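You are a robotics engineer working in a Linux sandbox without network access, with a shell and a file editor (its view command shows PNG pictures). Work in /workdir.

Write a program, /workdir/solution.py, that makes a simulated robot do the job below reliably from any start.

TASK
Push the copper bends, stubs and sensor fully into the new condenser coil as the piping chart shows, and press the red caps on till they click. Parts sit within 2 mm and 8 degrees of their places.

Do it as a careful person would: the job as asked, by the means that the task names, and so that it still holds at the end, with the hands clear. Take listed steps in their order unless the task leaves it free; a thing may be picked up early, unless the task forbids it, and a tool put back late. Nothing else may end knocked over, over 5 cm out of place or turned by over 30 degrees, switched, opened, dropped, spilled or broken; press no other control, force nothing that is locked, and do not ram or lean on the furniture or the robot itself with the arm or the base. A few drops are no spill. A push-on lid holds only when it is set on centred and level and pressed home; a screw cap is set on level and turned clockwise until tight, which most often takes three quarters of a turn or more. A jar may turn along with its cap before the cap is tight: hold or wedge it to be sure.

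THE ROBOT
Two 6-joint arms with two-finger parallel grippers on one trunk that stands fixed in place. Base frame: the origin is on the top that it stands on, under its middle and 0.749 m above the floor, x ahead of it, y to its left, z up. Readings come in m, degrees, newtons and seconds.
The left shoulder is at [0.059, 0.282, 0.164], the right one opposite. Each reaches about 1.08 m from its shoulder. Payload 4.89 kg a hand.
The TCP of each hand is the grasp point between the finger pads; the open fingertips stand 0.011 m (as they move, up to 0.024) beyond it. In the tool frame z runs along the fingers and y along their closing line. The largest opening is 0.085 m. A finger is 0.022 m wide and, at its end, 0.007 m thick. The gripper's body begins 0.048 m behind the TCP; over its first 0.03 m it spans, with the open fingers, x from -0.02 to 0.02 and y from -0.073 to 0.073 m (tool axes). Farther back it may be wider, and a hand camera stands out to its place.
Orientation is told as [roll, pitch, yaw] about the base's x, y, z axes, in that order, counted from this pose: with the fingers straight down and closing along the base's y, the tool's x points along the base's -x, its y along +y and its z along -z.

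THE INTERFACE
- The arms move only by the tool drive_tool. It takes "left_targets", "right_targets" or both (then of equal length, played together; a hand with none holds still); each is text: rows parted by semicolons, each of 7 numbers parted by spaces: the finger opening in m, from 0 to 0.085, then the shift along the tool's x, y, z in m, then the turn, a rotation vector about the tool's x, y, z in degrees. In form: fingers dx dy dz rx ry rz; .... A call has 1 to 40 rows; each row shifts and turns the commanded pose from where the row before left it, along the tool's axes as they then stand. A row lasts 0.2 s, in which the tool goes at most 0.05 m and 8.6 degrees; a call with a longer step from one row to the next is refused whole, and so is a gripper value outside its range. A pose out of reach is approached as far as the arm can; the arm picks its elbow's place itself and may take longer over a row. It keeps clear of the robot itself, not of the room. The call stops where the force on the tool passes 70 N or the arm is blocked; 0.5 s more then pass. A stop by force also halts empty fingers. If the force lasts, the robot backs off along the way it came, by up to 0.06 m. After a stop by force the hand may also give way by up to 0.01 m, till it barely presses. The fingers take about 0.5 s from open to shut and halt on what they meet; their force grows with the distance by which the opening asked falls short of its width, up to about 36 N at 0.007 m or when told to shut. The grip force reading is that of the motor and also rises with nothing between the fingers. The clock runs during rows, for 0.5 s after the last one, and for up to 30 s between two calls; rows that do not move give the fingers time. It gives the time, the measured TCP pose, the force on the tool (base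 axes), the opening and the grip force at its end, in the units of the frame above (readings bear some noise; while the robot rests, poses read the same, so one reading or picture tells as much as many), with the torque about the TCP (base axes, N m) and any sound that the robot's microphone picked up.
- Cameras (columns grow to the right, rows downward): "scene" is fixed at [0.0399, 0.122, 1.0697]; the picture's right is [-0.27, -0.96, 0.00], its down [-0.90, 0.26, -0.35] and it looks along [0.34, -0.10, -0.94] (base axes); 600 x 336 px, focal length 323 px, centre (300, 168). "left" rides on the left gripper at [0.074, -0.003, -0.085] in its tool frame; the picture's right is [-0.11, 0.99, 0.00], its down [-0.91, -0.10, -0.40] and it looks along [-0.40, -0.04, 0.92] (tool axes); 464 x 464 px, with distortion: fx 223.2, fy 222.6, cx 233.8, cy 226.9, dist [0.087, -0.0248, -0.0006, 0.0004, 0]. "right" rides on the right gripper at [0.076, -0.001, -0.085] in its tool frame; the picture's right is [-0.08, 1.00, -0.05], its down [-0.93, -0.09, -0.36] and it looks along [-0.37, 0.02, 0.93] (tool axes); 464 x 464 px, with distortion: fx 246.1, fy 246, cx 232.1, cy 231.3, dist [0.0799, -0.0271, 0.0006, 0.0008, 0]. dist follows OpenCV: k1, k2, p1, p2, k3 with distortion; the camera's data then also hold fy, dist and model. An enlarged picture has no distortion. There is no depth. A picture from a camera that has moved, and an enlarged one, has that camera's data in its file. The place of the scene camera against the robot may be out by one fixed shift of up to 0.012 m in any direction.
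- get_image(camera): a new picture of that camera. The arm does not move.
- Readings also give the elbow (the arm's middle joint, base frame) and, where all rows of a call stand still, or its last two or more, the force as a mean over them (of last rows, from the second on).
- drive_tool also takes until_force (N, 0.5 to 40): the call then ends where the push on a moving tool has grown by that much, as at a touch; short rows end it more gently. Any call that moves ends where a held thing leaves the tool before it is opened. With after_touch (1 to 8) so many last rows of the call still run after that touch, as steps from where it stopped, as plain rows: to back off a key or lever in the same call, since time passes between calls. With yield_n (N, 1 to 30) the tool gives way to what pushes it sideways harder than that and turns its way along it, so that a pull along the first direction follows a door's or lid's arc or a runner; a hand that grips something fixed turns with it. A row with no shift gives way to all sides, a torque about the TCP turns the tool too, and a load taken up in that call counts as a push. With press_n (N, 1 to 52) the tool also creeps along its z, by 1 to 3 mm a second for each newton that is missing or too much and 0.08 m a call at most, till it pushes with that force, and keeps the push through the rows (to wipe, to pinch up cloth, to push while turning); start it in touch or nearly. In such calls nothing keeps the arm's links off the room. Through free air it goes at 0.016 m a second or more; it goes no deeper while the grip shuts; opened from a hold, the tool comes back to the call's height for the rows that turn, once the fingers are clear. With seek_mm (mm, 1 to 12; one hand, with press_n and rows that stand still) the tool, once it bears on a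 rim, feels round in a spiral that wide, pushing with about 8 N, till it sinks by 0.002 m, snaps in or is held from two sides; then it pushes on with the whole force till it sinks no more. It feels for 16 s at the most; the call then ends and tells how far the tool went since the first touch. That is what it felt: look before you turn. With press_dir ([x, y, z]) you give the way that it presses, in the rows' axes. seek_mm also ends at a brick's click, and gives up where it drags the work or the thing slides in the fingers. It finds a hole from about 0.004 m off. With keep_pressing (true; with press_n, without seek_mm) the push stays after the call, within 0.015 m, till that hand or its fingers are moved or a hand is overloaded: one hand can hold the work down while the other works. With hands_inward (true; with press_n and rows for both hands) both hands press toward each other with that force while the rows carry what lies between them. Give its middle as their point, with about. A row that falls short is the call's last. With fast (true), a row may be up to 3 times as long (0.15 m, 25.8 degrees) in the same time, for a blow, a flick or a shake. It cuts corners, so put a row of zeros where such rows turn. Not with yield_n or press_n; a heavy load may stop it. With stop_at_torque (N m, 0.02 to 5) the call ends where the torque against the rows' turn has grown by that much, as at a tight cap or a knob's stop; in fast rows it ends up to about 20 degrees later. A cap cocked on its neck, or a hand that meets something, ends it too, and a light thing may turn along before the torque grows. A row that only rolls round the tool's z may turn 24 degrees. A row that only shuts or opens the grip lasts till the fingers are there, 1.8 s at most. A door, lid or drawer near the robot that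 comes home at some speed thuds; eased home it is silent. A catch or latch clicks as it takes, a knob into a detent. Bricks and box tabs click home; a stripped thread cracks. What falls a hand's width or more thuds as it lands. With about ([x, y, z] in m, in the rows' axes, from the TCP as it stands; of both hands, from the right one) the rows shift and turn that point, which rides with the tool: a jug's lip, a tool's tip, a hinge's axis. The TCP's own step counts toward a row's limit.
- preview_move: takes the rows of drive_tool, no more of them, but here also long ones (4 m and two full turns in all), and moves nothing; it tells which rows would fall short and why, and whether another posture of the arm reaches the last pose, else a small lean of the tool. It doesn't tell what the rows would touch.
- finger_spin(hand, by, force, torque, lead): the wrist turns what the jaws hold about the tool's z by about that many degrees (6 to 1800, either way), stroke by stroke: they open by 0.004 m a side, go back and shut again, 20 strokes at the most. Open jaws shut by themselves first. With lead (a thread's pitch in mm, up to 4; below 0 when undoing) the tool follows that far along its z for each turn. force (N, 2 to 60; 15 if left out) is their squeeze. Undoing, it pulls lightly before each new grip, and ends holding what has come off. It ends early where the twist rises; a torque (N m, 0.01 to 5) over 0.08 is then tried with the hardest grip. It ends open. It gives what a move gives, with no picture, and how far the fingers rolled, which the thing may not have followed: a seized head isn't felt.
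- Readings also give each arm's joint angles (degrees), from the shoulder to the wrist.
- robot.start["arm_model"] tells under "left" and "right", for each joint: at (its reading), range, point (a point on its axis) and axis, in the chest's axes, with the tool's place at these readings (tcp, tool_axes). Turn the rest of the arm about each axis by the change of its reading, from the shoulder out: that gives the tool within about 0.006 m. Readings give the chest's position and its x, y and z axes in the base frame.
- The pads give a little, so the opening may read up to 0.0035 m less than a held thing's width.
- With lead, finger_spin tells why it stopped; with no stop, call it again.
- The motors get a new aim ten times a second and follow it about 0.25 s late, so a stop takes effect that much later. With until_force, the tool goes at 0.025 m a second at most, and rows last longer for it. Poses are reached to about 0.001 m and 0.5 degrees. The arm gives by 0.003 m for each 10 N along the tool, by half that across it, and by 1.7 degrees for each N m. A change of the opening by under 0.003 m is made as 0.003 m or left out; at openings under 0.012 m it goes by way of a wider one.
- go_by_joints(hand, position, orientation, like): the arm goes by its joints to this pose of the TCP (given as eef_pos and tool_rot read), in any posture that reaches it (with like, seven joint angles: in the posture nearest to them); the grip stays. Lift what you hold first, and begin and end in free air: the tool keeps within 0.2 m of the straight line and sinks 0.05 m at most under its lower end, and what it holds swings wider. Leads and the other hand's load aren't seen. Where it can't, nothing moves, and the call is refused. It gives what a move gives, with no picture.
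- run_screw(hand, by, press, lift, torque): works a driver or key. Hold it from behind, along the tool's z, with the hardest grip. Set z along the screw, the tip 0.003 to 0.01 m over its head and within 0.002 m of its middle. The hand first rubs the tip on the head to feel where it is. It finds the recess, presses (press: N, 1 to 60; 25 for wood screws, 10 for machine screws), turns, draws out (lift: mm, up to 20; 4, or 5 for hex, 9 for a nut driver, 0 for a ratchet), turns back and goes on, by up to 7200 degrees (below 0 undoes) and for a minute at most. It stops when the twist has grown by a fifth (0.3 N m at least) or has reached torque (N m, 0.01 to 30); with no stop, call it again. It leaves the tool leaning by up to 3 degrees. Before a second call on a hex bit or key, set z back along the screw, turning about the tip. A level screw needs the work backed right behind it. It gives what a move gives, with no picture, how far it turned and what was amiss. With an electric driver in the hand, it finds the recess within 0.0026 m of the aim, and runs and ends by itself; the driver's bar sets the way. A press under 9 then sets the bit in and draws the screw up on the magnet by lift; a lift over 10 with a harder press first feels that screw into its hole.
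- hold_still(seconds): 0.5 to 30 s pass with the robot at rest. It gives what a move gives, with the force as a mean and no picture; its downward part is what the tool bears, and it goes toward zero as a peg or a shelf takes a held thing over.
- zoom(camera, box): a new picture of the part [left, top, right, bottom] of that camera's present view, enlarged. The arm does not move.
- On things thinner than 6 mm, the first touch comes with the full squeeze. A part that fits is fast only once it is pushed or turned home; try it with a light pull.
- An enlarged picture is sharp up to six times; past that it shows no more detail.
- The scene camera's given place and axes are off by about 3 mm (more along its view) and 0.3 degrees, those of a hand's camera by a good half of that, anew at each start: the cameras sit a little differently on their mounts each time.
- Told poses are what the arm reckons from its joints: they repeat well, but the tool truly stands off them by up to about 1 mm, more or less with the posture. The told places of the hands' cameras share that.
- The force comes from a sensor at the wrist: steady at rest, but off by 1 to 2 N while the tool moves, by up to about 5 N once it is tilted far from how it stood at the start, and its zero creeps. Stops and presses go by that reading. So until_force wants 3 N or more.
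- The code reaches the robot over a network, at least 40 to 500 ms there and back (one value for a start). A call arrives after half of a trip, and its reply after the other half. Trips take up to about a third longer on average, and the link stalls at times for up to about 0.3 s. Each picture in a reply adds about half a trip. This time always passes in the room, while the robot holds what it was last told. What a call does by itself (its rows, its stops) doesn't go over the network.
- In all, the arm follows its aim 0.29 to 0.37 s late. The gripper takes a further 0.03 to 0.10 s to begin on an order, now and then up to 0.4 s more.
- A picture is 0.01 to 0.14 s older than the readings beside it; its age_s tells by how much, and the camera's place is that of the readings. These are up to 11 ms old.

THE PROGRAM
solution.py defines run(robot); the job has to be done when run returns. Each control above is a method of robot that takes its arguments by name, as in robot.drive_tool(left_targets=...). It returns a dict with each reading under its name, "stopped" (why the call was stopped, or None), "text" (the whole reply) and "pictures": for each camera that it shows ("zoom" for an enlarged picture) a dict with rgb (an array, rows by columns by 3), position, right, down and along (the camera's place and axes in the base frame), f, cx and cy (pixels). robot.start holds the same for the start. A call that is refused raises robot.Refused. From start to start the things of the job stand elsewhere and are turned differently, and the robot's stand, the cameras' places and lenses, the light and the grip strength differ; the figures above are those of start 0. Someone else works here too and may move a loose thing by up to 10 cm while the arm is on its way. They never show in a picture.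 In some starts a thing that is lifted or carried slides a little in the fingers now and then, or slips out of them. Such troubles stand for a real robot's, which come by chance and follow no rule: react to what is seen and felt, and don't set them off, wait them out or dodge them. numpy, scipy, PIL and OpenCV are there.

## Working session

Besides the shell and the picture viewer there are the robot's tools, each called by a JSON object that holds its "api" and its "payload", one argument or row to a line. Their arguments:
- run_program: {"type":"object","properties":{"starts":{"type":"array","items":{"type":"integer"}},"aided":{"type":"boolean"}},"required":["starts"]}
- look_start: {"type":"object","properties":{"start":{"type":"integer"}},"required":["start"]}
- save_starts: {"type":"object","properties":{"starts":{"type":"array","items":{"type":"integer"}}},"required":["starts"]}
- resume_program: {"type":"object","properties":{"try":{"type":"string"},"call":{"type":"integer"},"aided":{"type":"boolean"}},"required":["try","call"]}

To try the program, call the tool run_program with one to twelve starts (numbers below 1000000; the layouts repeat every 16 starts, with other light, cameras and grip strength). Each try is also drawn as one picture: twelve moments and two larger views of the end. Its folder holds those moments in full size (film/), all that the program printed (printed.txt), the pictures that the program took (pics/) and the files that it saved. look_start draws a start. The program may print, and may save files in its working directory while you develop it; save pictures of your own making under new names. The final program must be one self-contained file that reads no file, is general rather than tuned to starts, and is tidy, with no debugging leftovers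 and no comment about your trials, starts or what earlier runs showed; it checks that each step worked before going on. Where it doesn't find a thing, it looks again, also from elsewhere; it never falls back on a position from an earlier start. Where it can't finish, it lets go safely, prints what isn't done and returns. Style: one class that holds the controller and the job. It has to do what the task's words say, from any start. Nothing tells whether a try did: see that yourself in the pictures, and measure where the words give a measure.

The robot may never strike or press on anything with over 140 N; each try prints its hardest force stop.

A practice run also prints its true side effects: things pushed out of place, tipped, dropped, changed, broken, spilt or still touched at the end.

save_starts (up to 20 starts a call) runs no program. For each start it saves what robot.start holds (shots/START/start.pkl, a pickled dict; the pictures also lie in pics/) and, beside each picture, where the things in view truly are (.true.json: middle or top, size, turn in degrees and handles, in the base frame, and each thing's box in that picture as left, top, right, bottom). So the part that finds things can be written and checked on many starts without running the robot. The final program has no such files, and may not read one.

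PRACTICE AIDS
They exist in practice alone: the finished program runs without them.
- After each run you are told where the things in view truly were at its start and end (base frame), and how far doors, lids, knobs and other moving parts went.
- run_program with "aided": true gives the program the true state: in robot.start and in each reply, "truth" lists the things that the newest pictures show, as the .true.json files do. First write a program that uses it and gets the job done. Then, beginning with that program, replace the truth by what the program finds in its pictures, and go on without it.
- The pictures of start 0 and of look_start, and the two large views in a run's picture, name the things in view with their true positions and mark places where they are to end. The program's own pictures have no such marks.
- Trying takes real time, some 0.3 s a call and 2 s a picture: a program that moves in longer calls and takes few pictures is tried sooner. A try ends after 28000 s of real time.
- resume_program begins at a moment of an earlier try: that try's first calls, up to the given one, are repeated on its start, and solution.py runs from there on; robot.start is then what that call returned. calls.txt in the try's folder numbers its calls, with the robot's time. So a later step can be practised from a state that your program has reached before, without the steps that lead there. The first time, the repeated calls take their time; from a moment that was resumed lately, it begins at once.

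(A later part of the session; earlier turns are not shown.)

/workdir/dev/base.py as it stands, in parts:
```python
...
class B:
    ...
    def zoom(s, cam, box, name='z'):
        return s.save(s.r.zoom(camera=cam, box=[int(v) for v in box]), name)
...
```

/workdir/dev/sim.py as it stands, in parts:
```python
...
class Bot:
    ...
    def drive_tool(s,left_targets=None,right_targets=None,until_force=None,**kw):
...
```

View /workdir/runs/036_start125/film.png

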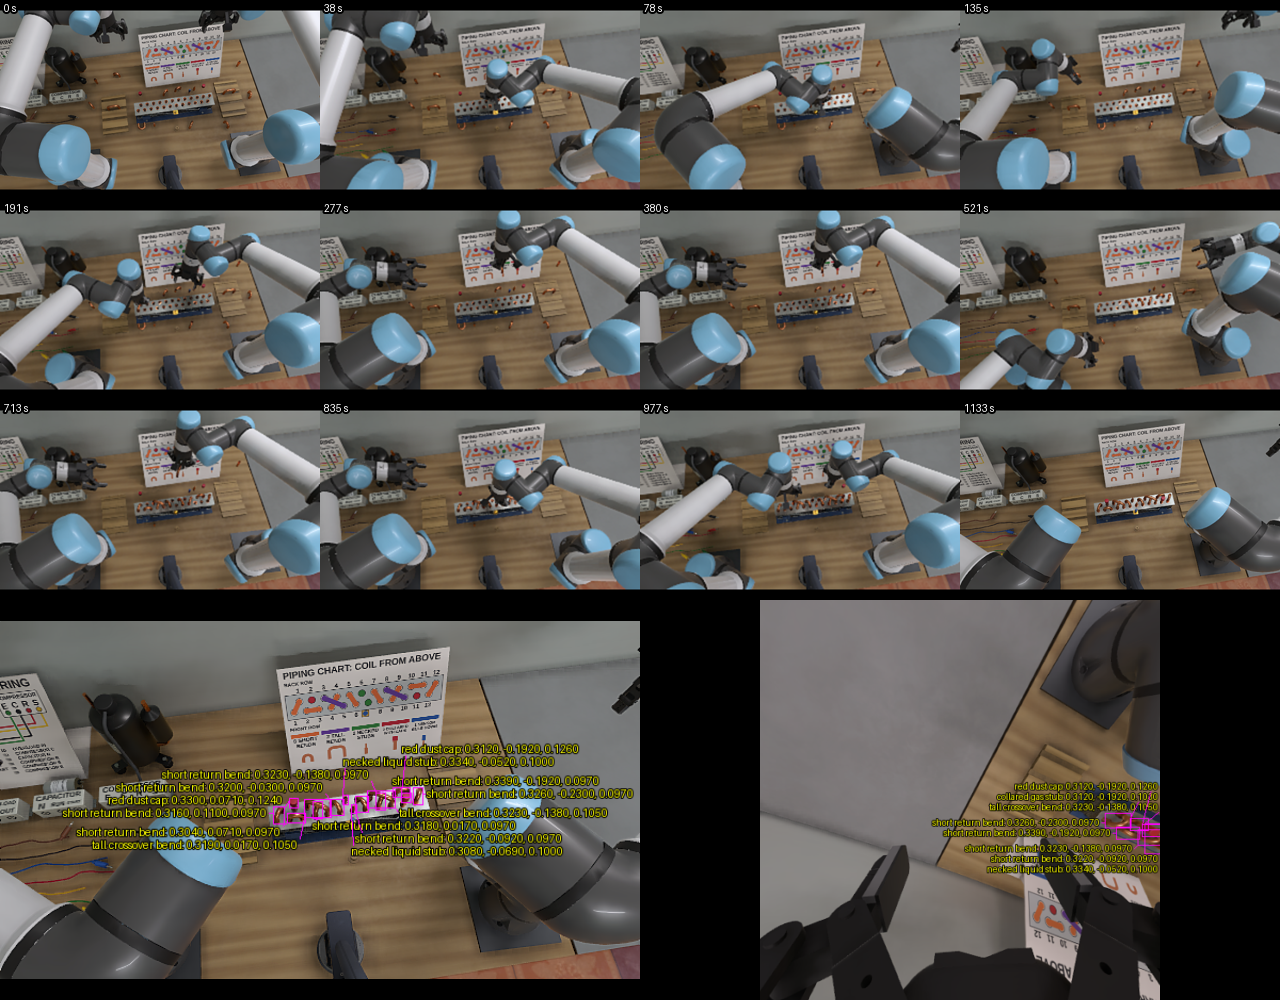

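```bash
cd /workdir && grep -n "    def \|^def \|^class " dev/main.py | awk -F'[ (:]+' '{printf "%s:%s ", $1, ($2=="def"?$3:$3)}' | fold -w 200; echo; sed -n 1,110p dev/main.py
```

```text
117:pose 125:turn_of 129:raised 133:downward 138:apply 142:unit 146:grid 150:lattice 155:boxes 162:rod 172:moved 177:padded 181:distances 190:spacing 195:crossed 207:balls 218:fingertip 223:finger_sol
ids 231:hand_solids 245:hand_balls 249:joints_for 270:arm_frames 281:link_solids 292:link_balls 296:pan_limit 305:parking 312:trunk 320:arm_base 325:shape 355:holds 373:loose_part 378:alike 382:signat
ure 388:varied 399:project 408:rays_of 416:pixels_per_metre 420:sample 427:blurred 431:ramp 435:disc 439:shown 447:silhouette 457:CoilFitter 460:__init__ 489:shape 492:screens 509:low_fixtures 515:ben
ch 518:obstacles 522:arm_solids 528:clearance 547:apart 555:load 562:sweep 570:effort 573:outset 579:route 584:room_at 587:clear 615:tool 620:joints 623:stands_at 627:drive 642:settle 652:follow 671:g
o 675:back_off 683:travel 695:park 703:set_gap 711:force 714:press 730:feel_down 735:easiest 747:visit 762:view_of 771:look 783:mark_colours 795:mark_parts 800:shaped 817:colour_map 823:tone_of 825:co
lours 837:look_down 845:vantage 862:hidden 876:spot_coil 904:rim_points 912:rim_edges 930:fit_coil 938:misses 954:place_coil 960:find_coil 971:calibrate 987:touch_coil 1002:locate_chart 1009:pixels 10
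21:mismatch 1037:decode_chart 1039:tints 1046:read 1059:read_chart 1078:add_slot 1082:seat 1086:open_slots 1088:under 1097:laid 1102:stances 1108:match 1133:outline 1143:edges 1160:refine 1164:changed
 1179:agreement 1192:sharpness 1198:fits 1207:resting_guesses 1218:fit_resting 1223:merit 1242:cap_vote 1251:find_parts 1275:sight 1289:rub_out 1295:middle 1298:coincide 1301:outlying 1305:survey 1319
:examine 1339:missing 1344:mark_held 1350:look_at_held 1360:align_on_fingers 1374:fit_held 1383:measure_held 1412:grips 1433:way_out 1439:room 1448:eased 1454:altered 1461:crowding 1470:tight_grips 14
78:cheapest 1490:placings 1503:way_in 1509:free_spots 1519:leading_on 1521:usable 1529:way_down 1542:onward 1548:way_up 1550:onward 1558:searches 1564:plan_grip 1575:plan_drag 1579:crowding 1603:spans
 1606:check_grip 1617:pick 1642:lift 1645:ease 1652:drag 1666:let_go 1671:set_down 1679:insert 1685:push 1708:press_home 1718:has_room_below 1740:present_grip 1743:handle 1767:put_aside 1776:recover 1
786:prepare 1797:attempt 1805:failures 1808:next_step 1828:do_stage 1847:run 1861:run 
"""Fits the bends, stubs, sensor and caps into the condenser coil as its piping chart shows.

The coil's tube ends locate the work and calibrate the hand cameras. Each part is found by its
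outline, gripped where the arm has room, measured in the fingers by the other hand's camera, led
into its place by touch, and pressed home with the shut fingertips.

Poses are 4 x 4 matrices, lengths are in metres and angles in degrees. The coil's frame lies on the
bench under its middle, x towards the back row. A part's frame lies at its foot, z up.
"""
import heapq
import itertools
import math
from contextlib import suppress
from functools import lru_cache
from types import SimpleNamespace

import cv2
import numpy as np
from numpy.linalg import inv, norm
from scipy.optimize import least_squares, minimize
from scipy.spatial import cKDTree
from scipy.spatial.transform import Rotation

SIDE = {"left": 1.0, "right": -1.0}
OTHER = {"left": "right", "right": "left"}
DOWN = np.diag([-1.0, 1.0, -1.0, 1.0])
MIRROR = {"left": np.diag([1.0, -1.0, 1.0, 1.0]), "right": np.eye(4)}

# The right arm; the left one is its mirror image.
SHOULDER = np.array([0.06, -0.42, 0.164])
UPPER_ARM, FOREARM, WRIST_SIDE, WRIST, TOOL = 0.425, 0.392, 0.134, 0.1, 0.242
JOINT_RANGE = np.array([[-130, -75, 35, -58, 20, -169], [130, 105, 160, 266, 160, 169]])
PARKED_JOINTS = (-22, 102, 80, 90, -82)
WIDE, JAW_SPARE = 0.085, 0.008
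ARM_YIELD = 0.0003  # metres for each newton
ARM_PLATES = [((-0.04, y - 0.1, -0.02), (0.162, y + 0.1, 0.004)) for y in (-0.42, 0.42)]
SHOULDER_RIM = np.array([[0.058 * math.cos(turn), y, 0.058 * math.sin(turn), 0.012]
                         for y in (0.17, 0.195) for turn in np.radians(range(0, 360, 15))])
# The robot refuses to come closer to itself than this.
ELBOW_LIMIT, ARMS_APART = 158, 0.036
HAND_GUARD = np.array([[0, 0, -0.02, 0.073], [0, 0, -0.06, 0.073], [0.082, 0, -0.099, 0.034]])

# The work at nominal size; the measured pitch of the coil scales it.
PITCH, TUBE, RIM_RADIUS, RIM_HEIGHT = 0.031, 0.006, 0.0082, 0.095
HOLES = np.array([[(row - 0.5) * PITCH * 0.75 ** 0.5, (5.75 - row / 2 - i) * PITCH, RIM_HEIGHT]
                  for row in (0, 1) for i in range(12)])
WELL = np.array([-0.042, 0.0, 0.092])
END_PLATE = np.array([[x, y, 0.081] for x in (-0.028, 0.028) for y in np.linspace(-0.186, 0.186, 49)])
HEIGHT = {"short": 0.0365, "tall": 0.0525, "necked": 0.044, "collared": 0.05, "sensor": 0.0415,
          "cap": 0.017}
DEPTH = {"short": 0.009, "tall": 0.009, "necked": 0.009, "collared": 0.009, "sensor": 0.02,
         "cap": 0.012}
SPAN = {"short": PITCH, "tall": PITCH * 3 ** 0.5}
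PROFILE_MM = {
    "necked": [(0, 5.2), (1, 6), (25, 6), (30, 3.15), (44, 3.15)],
    "collared": [(0, 5.2), (1, 6), (35.5, 6), (36, 8.2), (37, 8.2), (38, 6), (50, 6)],
    "sensor": [(0, 2.3), (1, 2.85), (21, 2.85), (21.1, 5.7), (38.5, 5.7), (41.5, 3.8)],
    "cap": [(0, 9), (16, 9), (17, 8.2)],
}
# Where a part can be pinched: the point between the pads, the turns that take y to the closing
# line, the width there and a cost.
FACES, ENDS = [(0, 0, 0), (0, 0, 180)], [(90, 0, 0), (-90, 0, 0)]
LEGS, ALL_ROUND = [(0, 0, 90), (0, 0, 270)], [(0, 0, turn) for turn in range(0, 360, 15)]
PINCHES = {
    "short": [((0, 0, 0.0305), FACES, 0.012, 0), ((0, 0, 0.0155), LEGS, 0.043, 2),
              ((0, 0, 0.006), LEGS, 0.043, 3),
              *(((x, 0, z), LEGS, 0.012, 4) for x in (-0.0155, 0.0155) for z in (0.005, 0.012))],
    "tall": [((0, 0, 0.0475), FACES, 0.012, 0), ((0, 0, 0.029), LEGS, 0.0657, 2),
             ((0, 0, 0.0465), ENDS, 0.012, 4),
             *(((x, 0, z), LEGS, 0.012, 4) for x in (-0.0268, 0.0268) for z in (0.007, 0.019, 0.031))],
    "necked": [((0, 0, 0.039), ALL_ROUND, 0.0063, 0), ((0, 0, 0.021), ALL_ROUND, 0.012, 2),
               ((0, 0, 0.007), ALL_ROUND, 0.012, 3), ((0, 0, 0.022), ENDS, 0.044, 3)],
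    "collared": [((0, 0, 0.046), ALL_ROUND, 0.012, 0), ((0, 0, 0.021), ALL_ROUND, 0.012, 2),
                 ((0, 0, 0.007), ALL_ROUND, 0.012, 3), ((0, 0, 0.025), ENDS, 0.05, 3)],
    "sensor": [((0, 0, 0.034), ALL_ROUND, 0.0114, 0), ((0, 0, 0.027), ALL_ROUND, 0.0114, 2),
               ((0, 0, 0.006), ALL_ROUND, 0.0057, 3), ((0, 0, 0.0207), ENDS, 0.0415, 4)],
    "cap": [((0, 0, 0.0115), ALL_ROUND, 0.018, 0), ((0, 0, 0.005), ALL_ROUND, 0.018, 2),
            ((0, 0, 0.0085), ENDS, 0.017, 3)],
}
# Where that point lies on the pads: beside their middle, behind their edge, and a cost.
ON_PAD = [(0, 0.007, 0), (0, 0.0045, 0.4), (-0.006, 0.007, 0.7), (0.006, 0.007, 0.7),
          (-0.0075, 0.003, 1.2), (0.0075, 0.003, 1.2)]
NAME = {"short": "short bend", "tall": "tall bend", "necked": "necked stub",
        "collared": "collared stub", "sensor": "sensor", "cap": "cap"}
# What is left over of the parts that go into the coil gets a second turn before the caps.
STAGES = (("short",), ("tall",), ("necked", "collared"), ("sensor",)) * 2 + (("cap",),)

# Boxes (low and high corner) to keep out of: the coil, and the bench's fixed equipment round it.
COIL_TOP = [((-0.0335, -0.1975, 0.077), (0.0335, 0.1975, 0.081)),
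            ((-0.022, -0.187, 0.08), (0.022, 0.187, RIM_HEIGHT)),
            ((-0.052, -0.012, 0.069), (-0.033, 0.012, 0.073)),
            ((-0.048, -0.006, 0.07), (-0.036, 0.006, 0.092))]
FITTED_PARTS = [((-0.022, -0.187, RIM_HEIGHT), (0.022, 0.187, 0.141))]
COIL_FOOT = [((-0.032, -0.19, 0), (0.032, 0.19, 0.078)),
             ((-0.05, -0.203, 0), (0.05, 0.203, 0.008)),
             ((-0.039, 0.127, 0), (0.039, 0.169, 0.048)),
             ((-0.039, -0.169, 0), (0.039, -0.127, 0.048))]
CHART = [((-0.003, -0.209, 0), (0.006, 0.209, 0.305))]
RACK = [((-0.101, -0.064, 0), (0.101, 0.064, 0.016))]
RACK_UNDER_GROOVES = [((-0.101, -0.064, 0), (0.101, 0.064, 0.008))]
HOLDER = [((-0.007, -0.007, 0), (0.007, 0.007, 0.02)),
          ((-0.016, -0.01, 0), (0.016, 0.01, 0.004)),
          ((-0.01, -0.016, 0), (0.01, 0.016, 0.004))]
TALL_FIXTURES = [((0.38, -2, 0), (0.6, 2, 2)),
                 ((0.108, 0.445, 0), (0.172, 1.5, 0.066)),
                 ((0.24, 0.41, 0), (0.305, 0.475, 0.245)),
                 ((0.2, 0.455, 0), (0.345, 0.6, 0.285)),
                 ((0.15, 0.5, 0), (0.22, 0.57, 0.265)),
                 ((0.17, 0.665, 0), (0.4, 1.5, 0.275))]
```

```bash
cd /workdir && sed -n 615,735p dev/main.py; sed -n 1600,1862p dev/main.py
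```

```text
    def tool(self, hand):
        frame = pose(self.state[hand + "_eef_pos"])
        frame[:3, :3] = Rotation.from_euler("xyz", self.state[hand + "_tool_rot"], True).as_matrix()
        return frame @ DOWN

    def joints(self, hand):
        return np.delete(self.state[hand + "_joint angles"], 2)

    def stands_at(self, hand, goal):
        miss = inv(goal) @ self.tool(hand)
        return norm(miss[:3, 3]) < 0.004 and norm(turn_of(miss)) < 2

    def drive(self, hand, rows, **options):
        """Plays rows of shifts and turns; tells whether the call was stopped."""
        text = "; ".join(" ".join(f"{v:.6f}" for v in (self.gap[hand], *row)) for row in rows)
        try:
            self.state = self.robot.drive_tool(**{hand + "_targets": text}, **options)
        except self.robot.Refused as refusal:
            raise RuntimeError(f"a move was refused: {refusal}") from refusal
        heard = str(self.state.get("heard", ""))
        self.clicks += "snap" in heard or "click" in heard
        if "the other arm" in self.state["text"]:
            self.hindered = hand
        if self.held is not None and self.gap[self.worker] == 0:
            self.check_grip()
        return bool(self.state["stopped"])

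    def settle(self, hand, goal):
        """Lets a free hand catch up, then makes up a small miss; tells whether it was stopped."""
        for share in (0, 1):
            miss = inv(self.tool(hand)) @ goal
            free = norm(miss[:3, 3]) < 0.012 and norm(self.state[hand + "_wrist_force"]) < 7
            row = share * free * np.r_[miss[:3, 3], np.clip(turn_of(miss), -4, 4)]
            if not self.stands_at(hand, goal) and self.drive(hand, [row]):
                return True
        return False

    def follow(self, hand, way, step=0.048, **options):
        """Moves in straight lines through the poses; tells whether it got to the last."""
        poses = [self.aim[hand]]
        for goal in way:
            start, change = poses[-1], inv(poses[-1]) @ goal
            shift, turn = change[:3, 3], turn_of(change)
            count = int(max(norm(shift) / step, norm(turn) / 8.4)) + 1
            poses += [start @ pose(shift * i / count, turn * i / count) for i in range(1, count + 1)]
        steps = [inv(a) @ b for a, b in zip(poses, poses[1:])]
        rows = [(*change[:3, 3], *turn_of(change)) for change in steps]
        stopped = any(self.drive(hand, rows[i:i + 40], **options) for i in range(0, len(rows), 40))
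        if not (stopped or options):
            stopped = self.settle(hand, poses[-1])
        arrived = not stopped and self.stands_at(hand, poses[-1])
        miss = inv(poses[-1]) @ self.tool(hand)
        share = 0.0 if options and not stopped else 0.3 if arrived else 1.0
        self.aim[hand] = poses[-1] @ pose(share * miss[:3, 3], share * turn_of(miss))
        return arrived

    def go(self, hand, *way, **options):
        if not self.follow(hand, way, **options):
            raise RuntimeError(f"the {hand} hand was held up")

    def back_off(self, hand, height, step=0.02):
        """Rises out of a touch, after which the arm's aim has to be read anew."""
        goal = raised(self.aim[hand], height)
        self.follow(hand, [goal], step)
        if self.state["stopped"]:
            self.follow(hand, [goal], step, until_force=20)
        self.aim[hand] = self.tool(hand)

    def travel(self, hand, goal, onward=()):
        """Goes round all obstacles. Parks the other arm if it was or is in the way, here or onward."""
        hindered, self.hindered, way = self.hindered == hand, None, None
        if not hindered and all(self.apart(hand, tool) > 0 for tool in onward):
            way = self.route(hand, goal) or self.route(hand, goal, 8)
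        if way is None:
            self.park(OTHER[hand])
            way = self.route(hand, goal) or self.route(hand, goal, 25)
        if way is None:
            raise RuntimeError(f"the {hand} hand has no clear way")
        self.go(hand, *way)

    def park(self, hand):
        """Takes the arm out of the work, if there is a way."""
        goal = parking(hand, self.pan_limit[hand]).tool
        if not self.stands_at(hand, goal):
            way = self.route(hand, goal) or self.route(hand, goal, 25)
            if way is not None:
                self.go(hand, *way)

    def set_gap(self, hand, gap):
        gap = round(min(gap, WIDE), 3)
        if gap != self.gap[hand]:
            self.gap[hand] = gap
            if self.drive(hand, [STILL] * 2):
                self.aim[hand] = self.tool(hand)
                self.drive(hand, [STILL] * 2)

    def force(self, hand):
        return self.state[hand + "_wrist_force"][2]

    def press(self, hand, force):
        """Bears down until the wrist reads this force, aiming inwards as far as the arm yields outwards."""
        inwards = unit((apply(MIRROR[hand], SHOULDER) - self.aim[hand][:3, 3]) * [1, 1, 0])
        way = (0.18 * inwards - [0, 0, 1]) @ self.aim[hand][:3, :3]
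        lowest = self.tool(hand)[2, 3] - 0.015
        for gain in (0.75, 1, 1, 1, 1, 1, 1, 1):
            missing = force - self.force(hand)
            if missing < 2 or self.tool(hand)[2, 3] < lowest:
                break
            count = int(missing / 4) + 1
            row = (*gain * ARM_YIELD * missing / count * way, 0, 0, 0)
            if self.drive(hand, [row] * count + [STILL]):
                break
        self.aim[hand] = self.tool(hand)
        return self.aim[hand][2, 3]

    def feel_down(self, hand, goal, force):
        """Creeps to the goal or until it meets something; gives the height left to go."""
        self.follow(hand, [goal], 0.0012, until_force=force)
        return self.tool(hand)[2, 3] - goal[2, 3]

    def easiest(self, hand, choices, gap, room, test=None):

    # ------------------------------------------------------------------ handling one part

    def spans(self, hand, width):
        return -0.0035 < self.state[hand + "_opening"] - width < 0.005

    def check_grip(self):
        hand, held = self.worker, self.held
        fallen = "left the tool" in str(self.state["stopped"])
        if self.spans(hand, held.width) and not fallen:
            return
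        self.aim = {either: self.tool(either) for either in SIDE}
        held.width = self.state[hand + "_opening"]
        if fallen or held.width < 0.003:
            self.held = None
        raise self.missing(f"the {NAME[held.kind]} has slipped")

    def pick(self, part, grip):
        hand, solids = grip.hand, self.obstacles(but=part)
        self.worker = hand
        self.tried.append(grip)
        self.set_gap(hand, grip.gap)
        self.travel(hand, self.way_out(grip)[-1], [grip.tool])
        view = self.look_down(hand, self.middle(part), 0.05)
        frame = self.refine(part.kind, part.pose, [view], np.array([0.002, 0.002, 1e-5, 0.01, 0.01, 1]))
        if len(self.edges(part.kind, frame, view, 0.002)[0]) < 25:
            frame = part.pose
        elif self.sharpness(part.kind, frame, [view]) < 0.35:
            raise self.missing(f"the {NAME[part.kind]} is no longer where it was")
        way = [frame @ inv(part.pose) @ tool for tool in self.way_out(grip)]
        part.blocked = not self.follow(hand, way[-2::-1], until_force=10)
        if part.blocked:
            raise RuntimeError(f"the fingers met something on their way to the {NAME[part.kind]}")
        self.set_gap(hand, 0)
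        if not self.spans(hand, grip.width):
            self.set_gap(hand, grip.gap)
            raise self.missing(f"the fingers missed the {NAME[part.kind]}")
        self.held = SimpleNamespace(kind=part.kind, pose=inv(self.tool(hand)) @ frame, width=grip.width,
                                    measured=False)
        self.parts = [other for other in self.parts if other is not part]
        load, gap = self.load(hand), round(grip.width, 3)

        def lift(shift):
            return [pose((*shift, 0)) @ tool for tool in way[1:]]

        def ease(shift):
            room = min(self.clearance(hand, tool, gap, solids, load=load) for tool in lift(shift)[1:])
            return min(room, 0.005) - norm(shift) / 10

        shift = max(lattice((0, -0.006, 0.006), (0, -0.006, 0.006)), key=ease)
        self.go(hand, raised(way[0], 0.003), *lift(shift))

    def drag(self, part):
        """Slides a part out of a corner or a heap in which the fingers cannot close on it."""
        hand, tool, shift = self.plan_drag(part)
        self.set_gap(hand, 0)
        self.travel(hand, raised(pose(shift) @ tool, 0.04), [tool])
        zero = self.force(hand)
        if self.follow(hand, [raised(pose(0.2 * shift) @ tool, 0.02), raised(tool, 0.004)], until_force=5):
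            self.feel_down(hand, raised(tool, -0.005), 3)
        self.press(hand, zero + 6)
        self.follow(hand, [pose(shift) @ self.aim[hand]], 0.003, until_force=15)
        self.back_off(hand, 0.04)
        self.mishaps.append(self.middle(part))
        part.pose, part.examined, part.blocked = pose(0.7 * shift) @ part.pose, False, False

    def let_go(self, hand, gap, height):
        self.set_gap(hand, gap)
        self.held = None
        self.back_off(hand, height)

    def set_down(self, rest):
        hand, kind = rest.hand, self.held.kind
        self.travel(hand, raised(rest.tool, 0.05), [rest.tool])
        self.go(hand, raised(rest.tool, 0.003), until_force=8)
        self.feel_down(hand, raised(rest.tool, -0.007), 3)
        self.parts.append(loose_part(kind, rest.pose, 1.0))
        self.let_go(hand, rest.gap + 0.006, 0.06)

    def insert(self, placing):
        """Leads the part in as far as its tight fit and lets go; False if it would not enter."""
        hand, tool, depth = placing.hand, placing.tool, DEPTH[placing.slot.kind]
        above = raised(tool, depth + 0.03)
        self.travel(hand, above, [tool])

        def push(force):
            goal = raised(self.aim[hand], tool[2, 3] - self.aim[hand][2, 3] - 0.007)
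            return self.feel_down(hand, goal, force) - 0.007

        if self.follow(hand, [raised(tool, depth + 0.002)], until_force=8):
            left = push(8)
            if left > 0.004:
                left = push(16)
            if abs(left - depth) < 0.003:
                way = [float(v) for v in -self.aim[hand][2, :3]]
                self.drive(hand, [STILL] * 3, press_n=18, press_dir=way, seek_mm=4)
                self.aim[hand] = self.tool(hand)
                left = push(16)
            if depth - 0.0045 < left < depth - 0.0015:
                left = push(30)
            if -0.003 < left < depth - 0.003:
                placing.slot.filled = True
                crown = placing.pose[2, 3] + HEIGHT[placing.slot.kind]
                self.let_go(hand, placing.gap, crown + fingertip(0) + 0.022 - tool[2, 3])
                return True
        self.back_off(hand, above[2, 3] - self.aim[hand][2, 3], 0.01)
        return False

    def press_home(self, hand, slot):
        """Presses on the part with the shut fingertips, and checks how deep it then sits."""
        top = apply(self.seat(hand, slot), (0, 0, HEIGHT[slot.kind] * self.scale + fingertip(0)))
        yaw = turn_of(self.seat(hand, slot))[2]
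        hover, solids = DEPTH[slot.kind] + 0.004, self.obstacles()
        tools = [downward(top + [0, 0, hover], yaw + turn) for turn in range(0, 360, 15)]
        # To press, the arm aims deeper than it gets, and it takes no aim that is too close to itself.
        choices = [(3 * (self.clearance(hand, raised(tool, -hover - 0.022), 0, trunk()) < 0), tool)
                   for tool in tools]

        def has_room_below(tool):
            return self.clearance(hand, raised(tool, 0.004 - hover), 0, solids) > 0.002

        above = self.easiest(hand, choices, 0, 0.008, has_room_below)
        self.set_gap(hand, 0)
        self.travel(hand, above, [raised(above, -hover)])
        zero = self.force(hand)
        self.follow(hand, [raised(above, -hover - 0.004)], 0.0025, until_force=5)
        proud = self.tool(hand)[2, 3] - top[2]
        caps_home = sum(other.home for other in self.slots if other.kind == "cap")
        for force in PRESS_FORCES:
            if not slot.home and -0.0025 < proud < DEPTH[slot.kind] - 0.002:
                proud = self.press(hand, zero + force) - top[2]
                clicked = slot.kind != "cap" or self.clicks > caps_home
                slot.home = clicked and -0.0025 < proud < SEATED_WITHIN
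        self.back_off(hand, 0.05)
        slot.filled = proud > -0.0025
        if not slot.filled:
            raise self.missing(f"no {NAME[slot.kind]} is felt at {slot.label}")
        if not slot.home:
            raise RuntimeError(f"the {NAME[slot.kind]} at {slot.label} does not go home")

    def present_grip(self):
        return SimpleNamespace(hand=self.worker, hold=self.held.pose, width=self.held.width)

    def handle(self, part, kinds):
        """Brings a part into its slot, or to a free spot where it can be gripped better."""
        grip = self.cheapest(self.grips(part.kind, part.pose), self.obstacles(but=part))
        hand = grip.hand if grip else "left" if part.pose[1, 3] > 0 else "right"
        second_opinion = self.failures(self.middle(part)) == 1 and not self.outlying(part)
        self.examine(OTHER[hand] if second_opinion else hand, part)
        if part.kind not in kinds or not self.open_slots(part.kind):
            return
        grip = None if part.blocked and part.quality < 0.75 else self.plan_grip(part)
        if grip is None:
            self.drag(part)
            return
        self.pick(part, grip)
        search, _ = self.searches(part.kind, self.obstacles())[0]
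        for _ in range(3):
            self.measure_held(self.worker)
            placing = self.way_in(search, self.present_grip())
            if placing is None:
                break
            if self.insert(placing):
                self.press_home(self.worker, placing.slot)
                return
        self.put_aside()

    def put_aside(self):
        searches = self.searches(self.held.kind, self.obstacles())
        for search, moves in (*searches[:3], (searches[0][0], 0)):
            rest = self.way_down(search, self.present_grip(), moves)
            if rest:
                self.set_down(rest)
                return
        raise RuntimeError(f"there is no room to set the {NAME[self.held.kind]} down")

    def recover(self):
        """After a step that failed: lifts the hands out of the work and frees them."""
        for hand in SIDE:
            if self.tool(hand)[2, 3] < self.work[2, 3] + 0.2:
                self.follow(hand, [raised(self.aim[hand], 0.05)], 0.02, until_force=20)
        if self.held is not None:
            self.put_aside()

    # ------------------------------------------------------------------ the job

    def prepare(self):
        for hand in SIDE:
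            x, y, z = self.aim[hand][:3, 3]
            self.go(hand, raised(self.aim[hand], max(0.38 - z, 0)), downward((min(x, 0.45), y, 0.38)))
        coil = self.find_coil()
        for hand in ("right", "left"):
            self.place_coil(hand, coil)
            coil = self.calibrate(hand, coil)
        self.worker = "left"
        self.read_chart()

    def attempt(self, step, *arguments):
        try:
            step(*arguments)
            return True
        except (RuntimeError, ValueError, cv2.error) as trouble:
            print("Setback:", trouble)
            return False

    def failures(self, place):
        return sum(norm(place - mishap) < 0.02 for mishap in self.mishaps)

    def next_step(self, kinds, thorough):
        """The step that brings this stage on, its arguments and its place; None if there is none.

        A thorough search also takes a close look at what seemed to be parts of other kinds.
        """
        for slot in self.slots:
            place = (self.work @ slot.pose)[:3, 3]
            if slot.kind in kinds and slot.filled and not slot.home and self.failures(place) < 3:
                hands = sorted(SIDE, key=lambda hand: -SIDE[hand] * place[1])
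                return self.press_home, (hands[self.failures(place) % 2], slot), place
        wanted = [kind for kind in kinds if self.open_slots(kind)]
        choice = [part for part in self.parts if part.quality > 0 and self.failures(self.middle(part)) < 3
                  and part.kind in (wanted if part.examined else NAME if thorough else kinds)]
        if not wanted or not choice:
            return None
        part = min(choice, key=lambda part: 2 * self.failures(self.middle(part)) + (part.pose[2, 2] < 0.9)
                   + 5 * max(0.6 - part.quality, 0) + 2 * self.outlying(part)
                   - SIDE[self.worker] * part.pose[1, 3])
        return self.handle, (part, kinds), self.middle(part)

    def do_stage(self, kinds):
        slots = [slot for slot in self.slots if slot.kind in kinds and not slot.home]
        self.mishaps, self.tried, searches = [], [], 0
        for _ in range(45 + 4 * len(slots)):
            if self.held is not None:
                self.attempt(self.recover)
                continue
            wanted = any(self.open_slots(kind) for kind in kinds)
            if wanted and not self.surveyed:
                self.attempt(self.survey)
            found = self.next_step(kinds, searches == 2)
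            if found is None:
                if not wanted or searches == 3:
                    return
                searches, self.surveyed = searches + 1, False
            elif not self.attempt(found[0], *found[1]):
                self.mishaps.append(found[2])
                self.attempt(self.recover)

    def run(self):
        if self.attempt(self.prepare):
            for kinds in STAGES:
                self.do_stage(kinds)
        self.attempt(self.recover)
        for hand in SIDE:
            self.attempt(self.park, hand)
        undone = [f"{NAME[slot.kind]} at {slot.label}" for slot in self.slots if not slot.home]
        if undone or not self.slots:
            print("Not done:", ", ".join(undone) or "no part is fitted")
        else:
            print("All parts are pressed home.")


def run(robot):
    CoilFitter(robot).run()
```

```bash
cd /workdir && cat dev/build.sh; cat dev/hooks.py; cat dev/lg.sh
```

```text
#!/bin/bash
# build.sh [python statement appended]
cd /workdir; cat dev/main.py dev/hooks.py > solution.py; echo "$1" >> solution.py; python3 -m py_compile solution.py


# ---- development hooks (not part of the final program)
import pickle, time, traceback, copy
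np.set_printoptions(precision=4, suppress=True, linewidth=220)
TN = {"short": "short return", "tall": "tall cross", "necked": "necked", "collared": "collared", "sensor": "coil sensor", "cap": "dust cap"}
LOG = []
MAXSET, MAXT = 14, 2000
INJECT = {}; FORCEDRAG = {}
def log(*a):
    LOG.append(' '.join(str(x) for x in a))
    open('log.txt', 'a').write(LOG[-1] + '\n')
def mm(v): return np.round(np.asarray(v) * 1000, 1)
class Rec:
    def __init__(s, r): s.r = r; s.start = r.start; s.Refused = r.Refused; s.truth = r.start.get('truth') or []; s.n = 0; s.pics = 0
    def __getattr__(s, name):
        def f(**kw):
            rep = getattr(s.r, name)(**kw); s.n += 1
            if name in ('zoom', 'get_image'): s.truth = rep.get('truth') or []; s.pics += 1
            if rep.get('stopped') and 'as much as was asked' not in rep['stopped']: log('   STOP call', s.n, rep['stopped'][:200])
            if name == 'drive_tool':
                ex = [l for l in rep['text'].split('\n') if not l.startswith(('left_', 'right_', 'right joints', 'left joints', 'chest', 't:', 'stopped', 'stops so far', 'hardest press'))]
                if ex: log('   NOTE call', s.n, 't', rep['t'], str(ex)[:300])
            return rep
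        return f
def slim(views): return [SimpleNamespace(**{k: ((v * 255).astype(np.uint8) if k == 'seen' else v) for k, v in vars(w).items() if k not in ('warm', 'red', 'blue', 'ground', 'warmth', 'light')}) for w in views]
class Dev(CoilFitter):
    k = 0
    def dump(s, tag, **kw):
        s.k += 1
        kw['self'] = {k: v for k, v in vars(s).items() if k != 'robot'}
        kw['self']['state'] = {k: v for k, v in s.state.items() if k != 'pictures'}
        kw['truth'] = s.robot.truth; kw['call'] = s.robot.n
        kw['self']['lens'] = {k: SimpleNamespace(**dict(vars(v), rgb=np.zeros(v.rgb.shape[:2] + (0,)))) for k, v in s.lens.items()}
        pickle.dump(kw, open('%03d_%s.pkl' % (s.k, tag), 'wb'))
    def true(s, kind, p):
        c = [t for t in s.robot.truth if TN[kind] in t['name']]
        if not c: return None
        t = min(c, key=lambda t: norm(np.array(t['centre']) - p))
        return t if norm(np.array(t['centre']) - p) < 0.03 else None
    def cmp(s, kind, T):
        p = apply(T, s.shape(kind).middle); t = s.true(kind, p)
        tilt = np.degrees(np.arccos(np.clip(T[2, 2], -1, 1))); yaw = np.degrees(np.arctan2(T[1, 0], T[0, 0]))
        o = f'{kind} at {mm(p)} tilt {tilt:.1f}'
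        if t: o += f' ERR {mm(p - t["centre"])} truetilt {t["tilt"]}' + (f' dyaw {(yaw - t["yaw"] + 90) % 180 - 90:.1f}' if kind in SPAN else '')
        return o
    def fit_coil(s, views, coil, rim_height=None):
        s.dump('coil', views=views, coil=coil, rim=rim_height)
        r = super().fit_coil(views, coil, rim_height); log('coil', r[0], mm(r[1][:3, 3]), turn_of(r[1]), rim_height); return r
    def locate_chart(s, view):
        s.dump('chart', views=[view]); r = super().locate_chart(view); log('chart', apply(inv(s.work), r[0][0, 9:12]), s.decode_chart(r[1]) is not None); return r
    def find_parts(s, views):
        s.dump('survey', views=slim(views)); t = time.process_time()
        r = super().find_parts(views)
        log('survey', s.k, 'call', s.robot.n, 'cpu %.1f' % (time.process_time() - t))
        for p in r: log('    S %.2f' % p.quality, s.cmp(p.kind, p.pose))
        return r
    def fit_held(s, views):
        r = super().fit_held(views); s.dump('held', views=slim(views), result=r); d = r.pose @ inv(s.held.pose)
        log('  held', s.k, 'q %.2f' % r.quality, 'foot moved', mm((r.pose - s.held.pose)[:3, 3]), np.round(turn_of(d), 1), s.cmp(r.kind, s.tool(s.worker) @ r.pose)); return r
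    def fit_resting(s, point, views):
        r = super().fit_resting(point, views); s.dump('fit', views=slim(views), point=point, result=r)
        log('  fit', s.k, len(views), 'q %.2f' % r.quality, s.cmp(r.kind, r.pose)); return r
    def handle(s, part, kinds):
        log('HANDLE', part.kind, mm(s.middle(part)), 'call', s.robot.n, 't', s.state['t'], 'cpu %.0f' % time.process_time())
        return super().handle(part, kinds)
    def pick(s, part, grip):
        log('  pick', grip.hand, 'w', mm(grip.width), 'cost %.1f' % grip.cost, 'tooltilt %.0f' % np.degrees(np.arccos(min(1, -grip.tool[2, 2]))), 'room', mm(s.room(grip, s.obstacles(but=part))), 'q', np.round(joints_for(grip.hand, grip.tool)), 'call', s.robot.n)
        super().pick(part, grip); log('  picked', mm(s.state[grip.hand + '_opening']), 't', s.state['t'])
    def measure_held(s, hand):
        k = s.held.kind; r = np.random.default_rng(int(s.state['t'] * 100))
        if INJECT.get(k) and not s.held.measured and r.random() < INJECT[k].pop():
            try: way = s.route(hand, s.easiest(hand, [(0, s.work @ downward((0.12, SIDE[hand] * .04, .24), y)) for y in (35, -35, 145, -145)], 0, .02)) or []
            except RuntimeError: way = []
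            way = way[:int(r.random() ** 2 * len(way))]
            while way and abs(apply(inv(s.work), way[-1][:3, 3])[0]) < .06 and abs(apply(inv(s.work), way[-1][:3, 3])[1]) < .22: way.pop()
            if way: s.go(hand, *way)
            w = s.held.width; s.held = None; s.set_gap(hand, w + .01); s.drive(hand, np.zeros((3, 6))); s.nset -= 1
            raise s.missing('INJECTED drop of ' + k + ' at %s' % mm(apply(inv(s.work), s.tool(hand)[:3, 3])))
        return super().measure_held(hand)
    def plan_drag(s, part):
        r = super().plan_drag(part); log('  DRAG', r[0], 'tooltilt %.0f' % np.degrees(np.arccos(min(1, -r[1][2, 2]))), mm(r[2]), 'call', s.robot.n); return r
    def plan_grip(s, part):
        if part.pose[2, 2] < .5 and FORCEDRAG.get(part.kind): FORCEDRAG[part.kind] -= 1; return None
        return super().plan_grip(part)
    def feel_down(s, hand, goal, force):
        r = super().feel_down(hand, goal, force); log('  feel', mm(s.tool(hand)[:3, 3] - (s.tgt if s.tgt is not None else goal)[:3, 3]), s.state[hand + '_wrist_force']); return r
    tgt = None
    def insert(s, placing):
        log('  insert', placing.slot.label, 'tooltilt %.0f' % np.degrees(np.arccos(min(1, -placing.tool[2, 2]))), 'room', mm(s.room(placing, s.obstacles())), 'call', s.robot.n); s.tgt = placing.tool
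        try: r = super().insert(placing)
        finally: s.tgt = None
        if not r: log('  INSERT FAILED')
        return r
    def set_down(s, rest):
        log('  SETDOWN', mm(rest.pose[:3, 3]), 'upright' if rest.pose[2, 2] > .9 else 'lying', 'call', s.robot.n); return super().set_down(rest)
    top = None
    def press(s, hand, force):
        a = s.tool(hand)[:3, 3]; c = s.clicks; r = super().press(hand, force)
        if s.top is not None: log('  press', s.pk, hand, 'from', mm(a - s.top), 'to', mm(s.tool(hand)[:3, 3] - s.top), s.state[hand + '_wrist_force'], 'click' if s.clicks > c else '')
        return r
    def press_home(s, hand, slot):
        s.top = apply(s.seat(hand, slot), (0, 0, HEIGHT[slot.kind] * s.scale + fingertip(0))); s.pk = slot.kind
        try: return super().press_home(hand, slot)
        finally: s.top = None
    nset = 0
    def attempt(s, step, *a):
        if s.nset > MAXSET or s.state['t'] > MAXT: raise KeyError('abort')
        try: step(*a); return True
        except (RuntimeError, ValueError, cv2.error) as e:
            s.nset += 1
            log('SETBACK', e, 'call', s.robot.n, 't', s.state['t'], [f.name for f in traceback.extract_tb(e.__traceback__)][1:]); s.dump('setback'); return False
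    def final(s):
        if not s.robot.truth or not s.slots: return
        seen = {}
        for h, y in (('left', 0.1), ('right', -0.1)):
            s.set_gap(h, WIDE); s.travel(h, s.work @ downward((0.0, y, 0.25)))
            for dy in (-0.05, 0.05):
                s.look(h, apply(s.work, (0, y + dy, 0.1)), 0.08)
                for i, sl in enumerate(s.slots):
                    t = s.true(sl.kind, apply(s.work @ sl.pose, s.shape(sl.kind).middle))
                    if t: seen[i] = t
        for i, sl in enumerate(s.slots):
            t = seen.get(i)
            log('FINAL', sl.kind, sl.label, *((mm(t['centre'] - apply(s.work @ sl.pose, s.shape(sl.kind).middle)), t['tilt'], t['foot_top_z']) if t else ['MISSING']))
def run(robot):
    t = time.time(); d = Dev(Rec(robot))
    try:
        d.run(); log('END', sum(s.home for s in d.slots), 'calls', d.robot.n, 'pics', d.robot.pics, 't', d.state['t'], 'real %.0f cpu %.0f' % (time.time() - t, time.process_time()))
        d.final()
    except Exception:
        log(traceback.format_exc()); print('CRASH'); d.dump('crash')
#!/bin/bash
# lg.sh run start fromcall lines
awk -v c=$3 '{ if (match($0,/call [0-9]+/)) { n=substr($0,RSTART+5,RLENGTH-5)+0; if (n>=c) f=1 } } f' /workdir/runs/$1_start$2/log.txt | grep -v -e "^    S" -e "hardest press" -e "heard: snap" -e FINAL -e picked ${5:+-e "^  feel" -e "^  press"} | sed -e "s/'handle', 'handle', //" -e "s/  */ /g" | cut -c1-150 | head -$4
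```

```bash
cd /workdir && grep -n "PRESS_FORCES\|SEATED_WITHIN\|self.clicks" dev/main.py; cat > solution.py <<'EOF'
def run(robot):
    def show(r):
        print([l for l in r['text'].split('\n') if not l.startswith(('left_', 'chest', 'left joints'))])
        for t in r.get('truth') or []:
            if 'cap' in t['name'] or 'collared' in t['name']:
                print('   ', t['name'], t['centre'], t.get('tilt'), t.get('foot_top_z'))
    show(robot.start)
    show(robot.get_image(camera='right'))
    show(robot.get_image(camera='left'))
    for i in range(6):
        r = robot.drive_tool(right_targets='0 0 0 -0.004 0 0 0; 0 0 0 0 0 0 0')
        print(r['right_eef_pos'], r['right_wrist_force'], r.get('heard'))
        r = robot.get_image(camera='right')
        for t in r.get('truth') or []:
            if 'dust cap' in t['name']:
                print('   ', t['name'], t['centre'], t.get('tilt'), t.get('foot_top_z'))
    raise SystemExit('probe')
EOF
```

```text
113:PRESS_FORCES = (51, 56, 61)
114:SEATED_WITHIN = 0.0012
482:        self.clicks = 0
635:        self.clicks += "snap" in heard or "click" in heard
1728:        for force in PRESS_FORCES:
1731:                clicked = slot.kind != "cap" or self.clicks > caps_home
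1732:                slot.home = clicked and -0.0025 < proud < SEATED_WITHIN
```

{"api": "resume_program", "payload": {
  "try": "036_start125",
  "call": 602,
  "aided": true
}}

```text
start 125: the program crashed; ended at 1131 s after 14 calls; force stops 0; side effects: none; picture: runs/037_start125/film.png
truly, at the start (base frame, m): short return bend middle [0.391, 0.364, 0.011], turned 37.0 degrees; short return bend middle [0.555, 0.224, 0.011], turned 68.0 degrees; short return bend middle [0.247, 0.111, -0.002], turned 92.0 degrees; short return bend middle [0.418, -0.03, 0.011], turned -42.0 degrees; short return bend middle [0.429, -0.099, 0.011], turned -66.0 degrees; short return bend middle [0.354, -0.474, 0.011], turned -9.0 degrees; short return bend middle [0.206, -0.314, 0.011], turned 21.0 degrees; short return bend middle [0.226, -0.136, 0.011], turned -30.0 degrees; tall crossover bend middle [0.355, 0.246, 0.027], turned -88.0 degrees; necked liquid stub middle [0.244, 0.048, 0.014], turned -8.0 degrees; collared gas stub middle [0.522, 0.335, 0.017], turned 112.0 degrees; tall crossover bend middle [0.375, -0.364, 0.027], turned -88.0 degrees; necked liquid stub middle [0.419, -0.186, 0.014], turned -90.0 degrees; collared gas stub middle [0.54, -0.457, 0.017], turned -67.0 degrees; blue coil sensor middle [0.406, -0.157, 0.013], turned 74.0 degrees; red dust cap middle [0.43, 0.105, 0.001], turned -154.0 degrees
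truly, at the end (base frame, m): short return bend middle [0.318, 0.017, 0.097], turned -28.0 degrees; short return bend middle [0.316, 0.11, 0.097], turned -28.0 degrees; short return bend middle [0.304, 0.071, 0.097], turned -88.0 degrees; short return bend middle [0.326, -0.23, 0.097], turned -28.0 degrees; short return bend middle [0.32, -0.03, 0.097], turned 32.0 degrees; short return bend middle [0.339, -0.192, 0.097], turned -88.0 degrees; short return bend middle [0.323, -0.138, 0.097], turned 152.0 degrees; short return bend middle [0.322, -0.092, 0.097], turned 32.0 degrees; tall crossover bend middle [0.319, 0.017, 0.105], turned 62.0 degrees; necked liquid stub middle [0.334, -0.052, 0.1], turned 22.0 degrees; collared gas stub middle [0.33, 0.071, 0.103], turned 81.0 degrees; tall crossover bend middle [0.323, -0.138, 0.105], turned 62.0 degrees; necked liquid stub middle [0.308, -0.069, 0.1], turned -91.0 degrees; collared gas stub middle [0.312, -0.192, 0.103], turned -66.0 degrees; blue coil sensor middle [0.279, -0.062, 0.085], turned 29.0 degrees; red dust cap middle [0.33, 0.071, 0.124], turned -123.0 degrees
['t: 1122.4', 'right_eef_pos: [0.4492, -0.3568, 0.2265]', 'right_tool_rot: [-0.6, -63.8, 92.1]', 'right_wrist_force: [-1.5, -1.8, 1.9]', 'right_mean force: [-1.45, -1.76, 1.71]', 'right_torque: [-0.12, -0.09, -0.23]', 'right_opening: 0.0851', 'right_grip_force: 0.0', 'right_joint angles: [-39.7, -1.1, 0.0, 117.7, 63.3, 47.5, -153.6]', 'right_elbow: [0.0579, -0.4089, 0.5891]']
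    collared gas stub [0.33, 0.071, 0.103] 0 [0.078, 0.128]
    collared gas stub [0.312, -0.192, 0.103] 0 [0.078, 0.128]
    red dust cap [0.33, 0.071, 0.124] 0 [0.116, 0.133]
['taken']
    collared gas stub [0.33, 0.071, 0.103] 0 [0.078, 0.128]
    collared gas stub [0.312, -0.192, 0.103] 0 [0.078, 0.128]
    red dust cap [0.33, 0.071, 0.124] 0 [0.116, 0.133]
['taken']
    collared gas stub [0.33, 0.071, 0.103] 0 [0.078, 0.128]
    collared gas stub [0.312, -0.192, 0.103] 0 [0.078, 0.128]
    red dust cap [0.33, 0.071, 0.124] 0 [0.116, 0.133]
[0.4489, -0.3606, 0.2288] [-1.2, -1.9, 2.2] None
    red dust cap [0.33, 0.071, 0.124] 0 [0.116, 0.133]
[0.4495, -0.3641, 0.2299] [-1.6, -2.2, 2.2] None
    red dust cap [0.33, 0.071, 0.124] 0 [0.116, 0.133]
[0.4491, -0.3675, 0.2318] [-1.3, -2.3, 2.0] None
    red dust cap [0.33, 0.071, 0.124] 0 [0.116, 0.133]
[0.4496, -0.3711, 0.234] [-1.7, -2.3, 2.3] None
    red dust cap [0.33, 0.071, 0.124] 0 [0.116, 0.133]
[0.4498, -0.3751, 0.2358] [-1.7, -1.9, 2.4] None
    red dust cap [0.33, 0.071, 0.124] 0 [0.116, 0.133]
[0.4495, -0.3782, 0.2369] [-1.8, -1.4, 1.9] None
    red dust cap [0.33, 0.071, 0.124] 0 [0.116, 0.133]
probe
```

```bash
cd /workdir && cat > solution.py <<'EOF'
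def run(robot):
    def caps(r):
        for t in r.get('truth') or []:
            if ('dust cap' in t['name'] or 'collared' in t['name']) and t['centre'][1] < 0:
                print('   ', t['name'], t['centre'], t.get('tilt'), t.get('foot_top_z'))
    print([l for l in robot.start['text'].split('\n') if not l.startswith(('right_', 'chest'))])
    caps(robot.start)
    def mv(dz, n=1):
        r = robot.drive_tool(left_targets='; '.join(['0 0 0 %f 0 0 0' % dz] * n + ['0 0 0 0 0 0 0']))
        print(r['left_eef_pos'], r['left_wrist_force'], r['left_torque'], r.get('heard'), r['stopped'])
    for i in range(6):
        mv(-0.004)
    mv(-0.01, 3)
    caps(robot.get_image(camera='left')); caps(robot.get_image(camera='right'))
    robot.zoom(camera='left', box=[150, 220, 320, 390])
    mv(0.01, 3)
    for i in range(14):
        mv(0.001, 2)
    mv(-0.01, 5)
    caps(robot.get_image(camera='left')); caps(robot.get_image(camera='right'))
    raise SystemExit('probe')
EOF
```

```text
(no output)
```

{"api": "resume_program", "payload": {
  "try": "036_start125",
  "call": 602,
  "aided": true
}}

```text
start 125: the program crashed; ended at 1155 s after 28 calls; force stops 0; side effects: none; picture: runs/038_start125/film.png
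truly, at the start (base frame, m): short return bend middle [0.391, 0.364, 0.011], turned 37.0 degrees; short return bend middle [0.555, 0.224, 0.011], turned 68.0 degrees; short return bend middle [0.247, 0.111, -0.002], turned 92.0 degrees; short return bend middle [0.418, -0.03, 0.011], turned -42.0 degrees; short return bend middle [0.429, -0.099, 0.011], turned -66.0 degrees; short return bend middle [0.354, -0.474, 0.011], turned -9.0 degrees; short return bend middle [0.206, -0.314, 0.011], turned 21.0 degrees; short return bend middle [0.226, -0.136, 0.011], turned -30.0 degrees; tall crossover bend middle [0.355, 0.246, 0.027], turned -88.0 degrees; necked liquid stub middle [0.244, 0.048, 0.014], turned -8.0 degrees; collared gas stub middle [0.522, 0.335, 0.017], turned 112.0 degrees; tall crossover bend middle [0.375, -0.364, 0.027], turned -88.0 degrees; necked liquid stub middle [0.419, -0.186, 0.014], turned -90.0 degrees; collared gas stub middle [0.54, -0.457, 0.017], turned -67.0 degrees; blue coil sensor middle [0.406, -0.157, 0.013], turned 74.0 degrees; red dust cap middle [0.43, 0.105, 0.001], turned -154.0 degrees
truly, at the end (base frame, m): short return bend middle [0.318, 0.017, 0.097], turned -28.0 degrees; short return bend middle [0.316, 0.11, 0.097], turned -28.0 degrees; short return bend middle [0.304, 0.071, 0.097], turned -88.0 degrees; short return bend middle [0.326, -0.23, 0.097], turned -28.0 degrees; short return bend middle [0.32, -0.03, 0.097], turned 32.0 degrees; short return bend middle [0.339, -0.192, 0.097], turned -88.0 degrees; short return bend middle [0.323, -0.138, 0.097], turned 152.0 degrees; short return bend middle [0.322, -0.092, 0.097], turned 32.0 degrees; tall crossover bend middle [0.319, 0.017, 0.105],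 turned 62.0 degrees; necked liquid stub middle [0.334, -0.052, 0.1], turned 22.0 degrees; collared gas stub middle [0.33, 0.071, 0.103], turned 81.0 degrees; tall crossover bend middle [0.323, -0.138, 0.105], turned 62.0 degrees; necked liquid stub middle [0.308, -0.069, 0.1], turned -91.0 degrees; collared gas stub middle [0.312, -0.192, 0.103], turned -66.0 degrees; blue coil sensor middle [0.279, -0.062, 0.085], turned 29.0 degrees; red dust cap middle [0.33, 0.071, 0.124], turned -123.0 degrees
['t: 1122.4', 'left_eef_pos: [0.3278, 0.0739, 0.185]', 'left_tool_rot: [-0.2, 0.1, 1.8]', 'left_wrist_force: [-0.4, 0.0, -0.6]', 'left_mean force: [-0.2, 0.35, -0.71]', 'left_torque: [-0.01, -0.04, -0.02]', 'left_opening: 0.0', 'left_grip_force: 34.9', 'left_joint angles: [34.3, -5.7, 0.0, 119.7, 114.1, 89.7, 36.0]', 'left_elbow: [0.021, 0.4379, 0.5869]', "left joints allow a turn about the tool's z of: [210.0, -130.0]"]
    collared gas stub [0.312, -0.192, 0.103] 0 [0.078, 0.128]
[0.3277, 0.0739, 0.1891] [0.0, 0.4, -0.5] [-0.05, 0.04, -0.01] None None
[0.3274, 0.0739, 0.1932] [-0.5, 0.6, -0.7] [-0.1, -0.06, -0.01] None None
[0.3276, 0.074, 0.1973] [-0.5, 0.5, -0.7] [-0.08, -0.06, -0.01] None None
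[0.3275, 0.074, 0.2012] [-1.0, 0.4, -0.3] [-0.06, -0.12, -0.01] None None
[0.3275, 0.0739, 0.2053] [-0.3, -0.1, -0.4] [-0.02, -0.02, -0.02] None None
[0.3274, 0.0738, 0.2094] [-0.6, 0.7, -0.6] [-0.11, -0.04, -0.01] None None
[0.328, 0.0737, 0.2393] [-0.6, 0.8, -0.3] [-0.12, -0.07, 0.0] None None
    collared gas stub [0.312, -0.192, 0.103] 0 [0.078, 0.128]
    collared gas stub [0.312, -0.192, 0.103] 0 [0.078, 0.128]
[0.3282, 0.0736, 0.2095] [-0.7, 0.2, -0.3] [-0.03, -0.09, 0.01] None None
[0.3281, 0.0737, 0.2075] [0.0, 0.4, -0.3] [-0.06, 0.01, 0.01] None None
[0.3281, 0.0735, 0.2053] [-0.4, 0.8, -0.3] [-0.12, -0.03, 0.03] None None
[0.3282, 0.0735, 0.2032] [0.1, 0.8, -0.1] [-0.11, 0.01, 0.02] None None
[0.3283, 0.0736, 0.201] [-0.2, 0.5, -0.3] [-0.08, -0.01, 0.01] None None
[0.3281, 0.0738, 0.1993] [0.1, 0.5, -0.3] [-0.07, 0.04, 0.02] None None
[0.3283, 0.0734, 0.1973] [0.1, 0.5, -0.2] [-0.06, 0.03, 0.01] None None
[0.3284, 0.0735, 0.1951] [-0.1, 0.7, -0.3] [-0.11, 0.01, 0.0] None None
[0.3282, 0.0735, 0.193] [-0.4, 0.4, -0.5] [-0.05, -0.01, 0.02] None None
[0.3283, 0.0736, 0.1912] [-0.9, 0.2, -0.1] [-0.05, -0.09, 0.01] None None
[0.3283, 0.0738, 0.189] [-0.5, 0.4, -0.4] [-0.08, -0.05, 0.01] None None
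[0.3282, 0.0736, 0.1871] [-0.2, 0.5, -0.5] [-0.07, -0.01, 0.01] None None
[0.3282, 0.0736, 0.1849] [-0.6, 0.4, -0.2] [-0.07, -0.09, 0.0] None None
[0.3282, 0.0736, 0.1831] [-0.1, 0.4, -0.5] [-0.04, 0.01, 0.01] None None
[0.3282, 0.0735, 0.1812] [-0.2, 0.9, -0.3] [-0.12, 0.0, 0.01] None None
[0.3281, 0.0736, 0.2309] [-0.3, 0.6, -0.6] [-0.08, -0.03, -0.01] None None
    collared gas stub [0.312, -0.192, 0.103] 0 [0.078, 0.128]
    collared gas stub [0.312, -0.192, 0.103] 0 [0.078, 0.128]
probe
```

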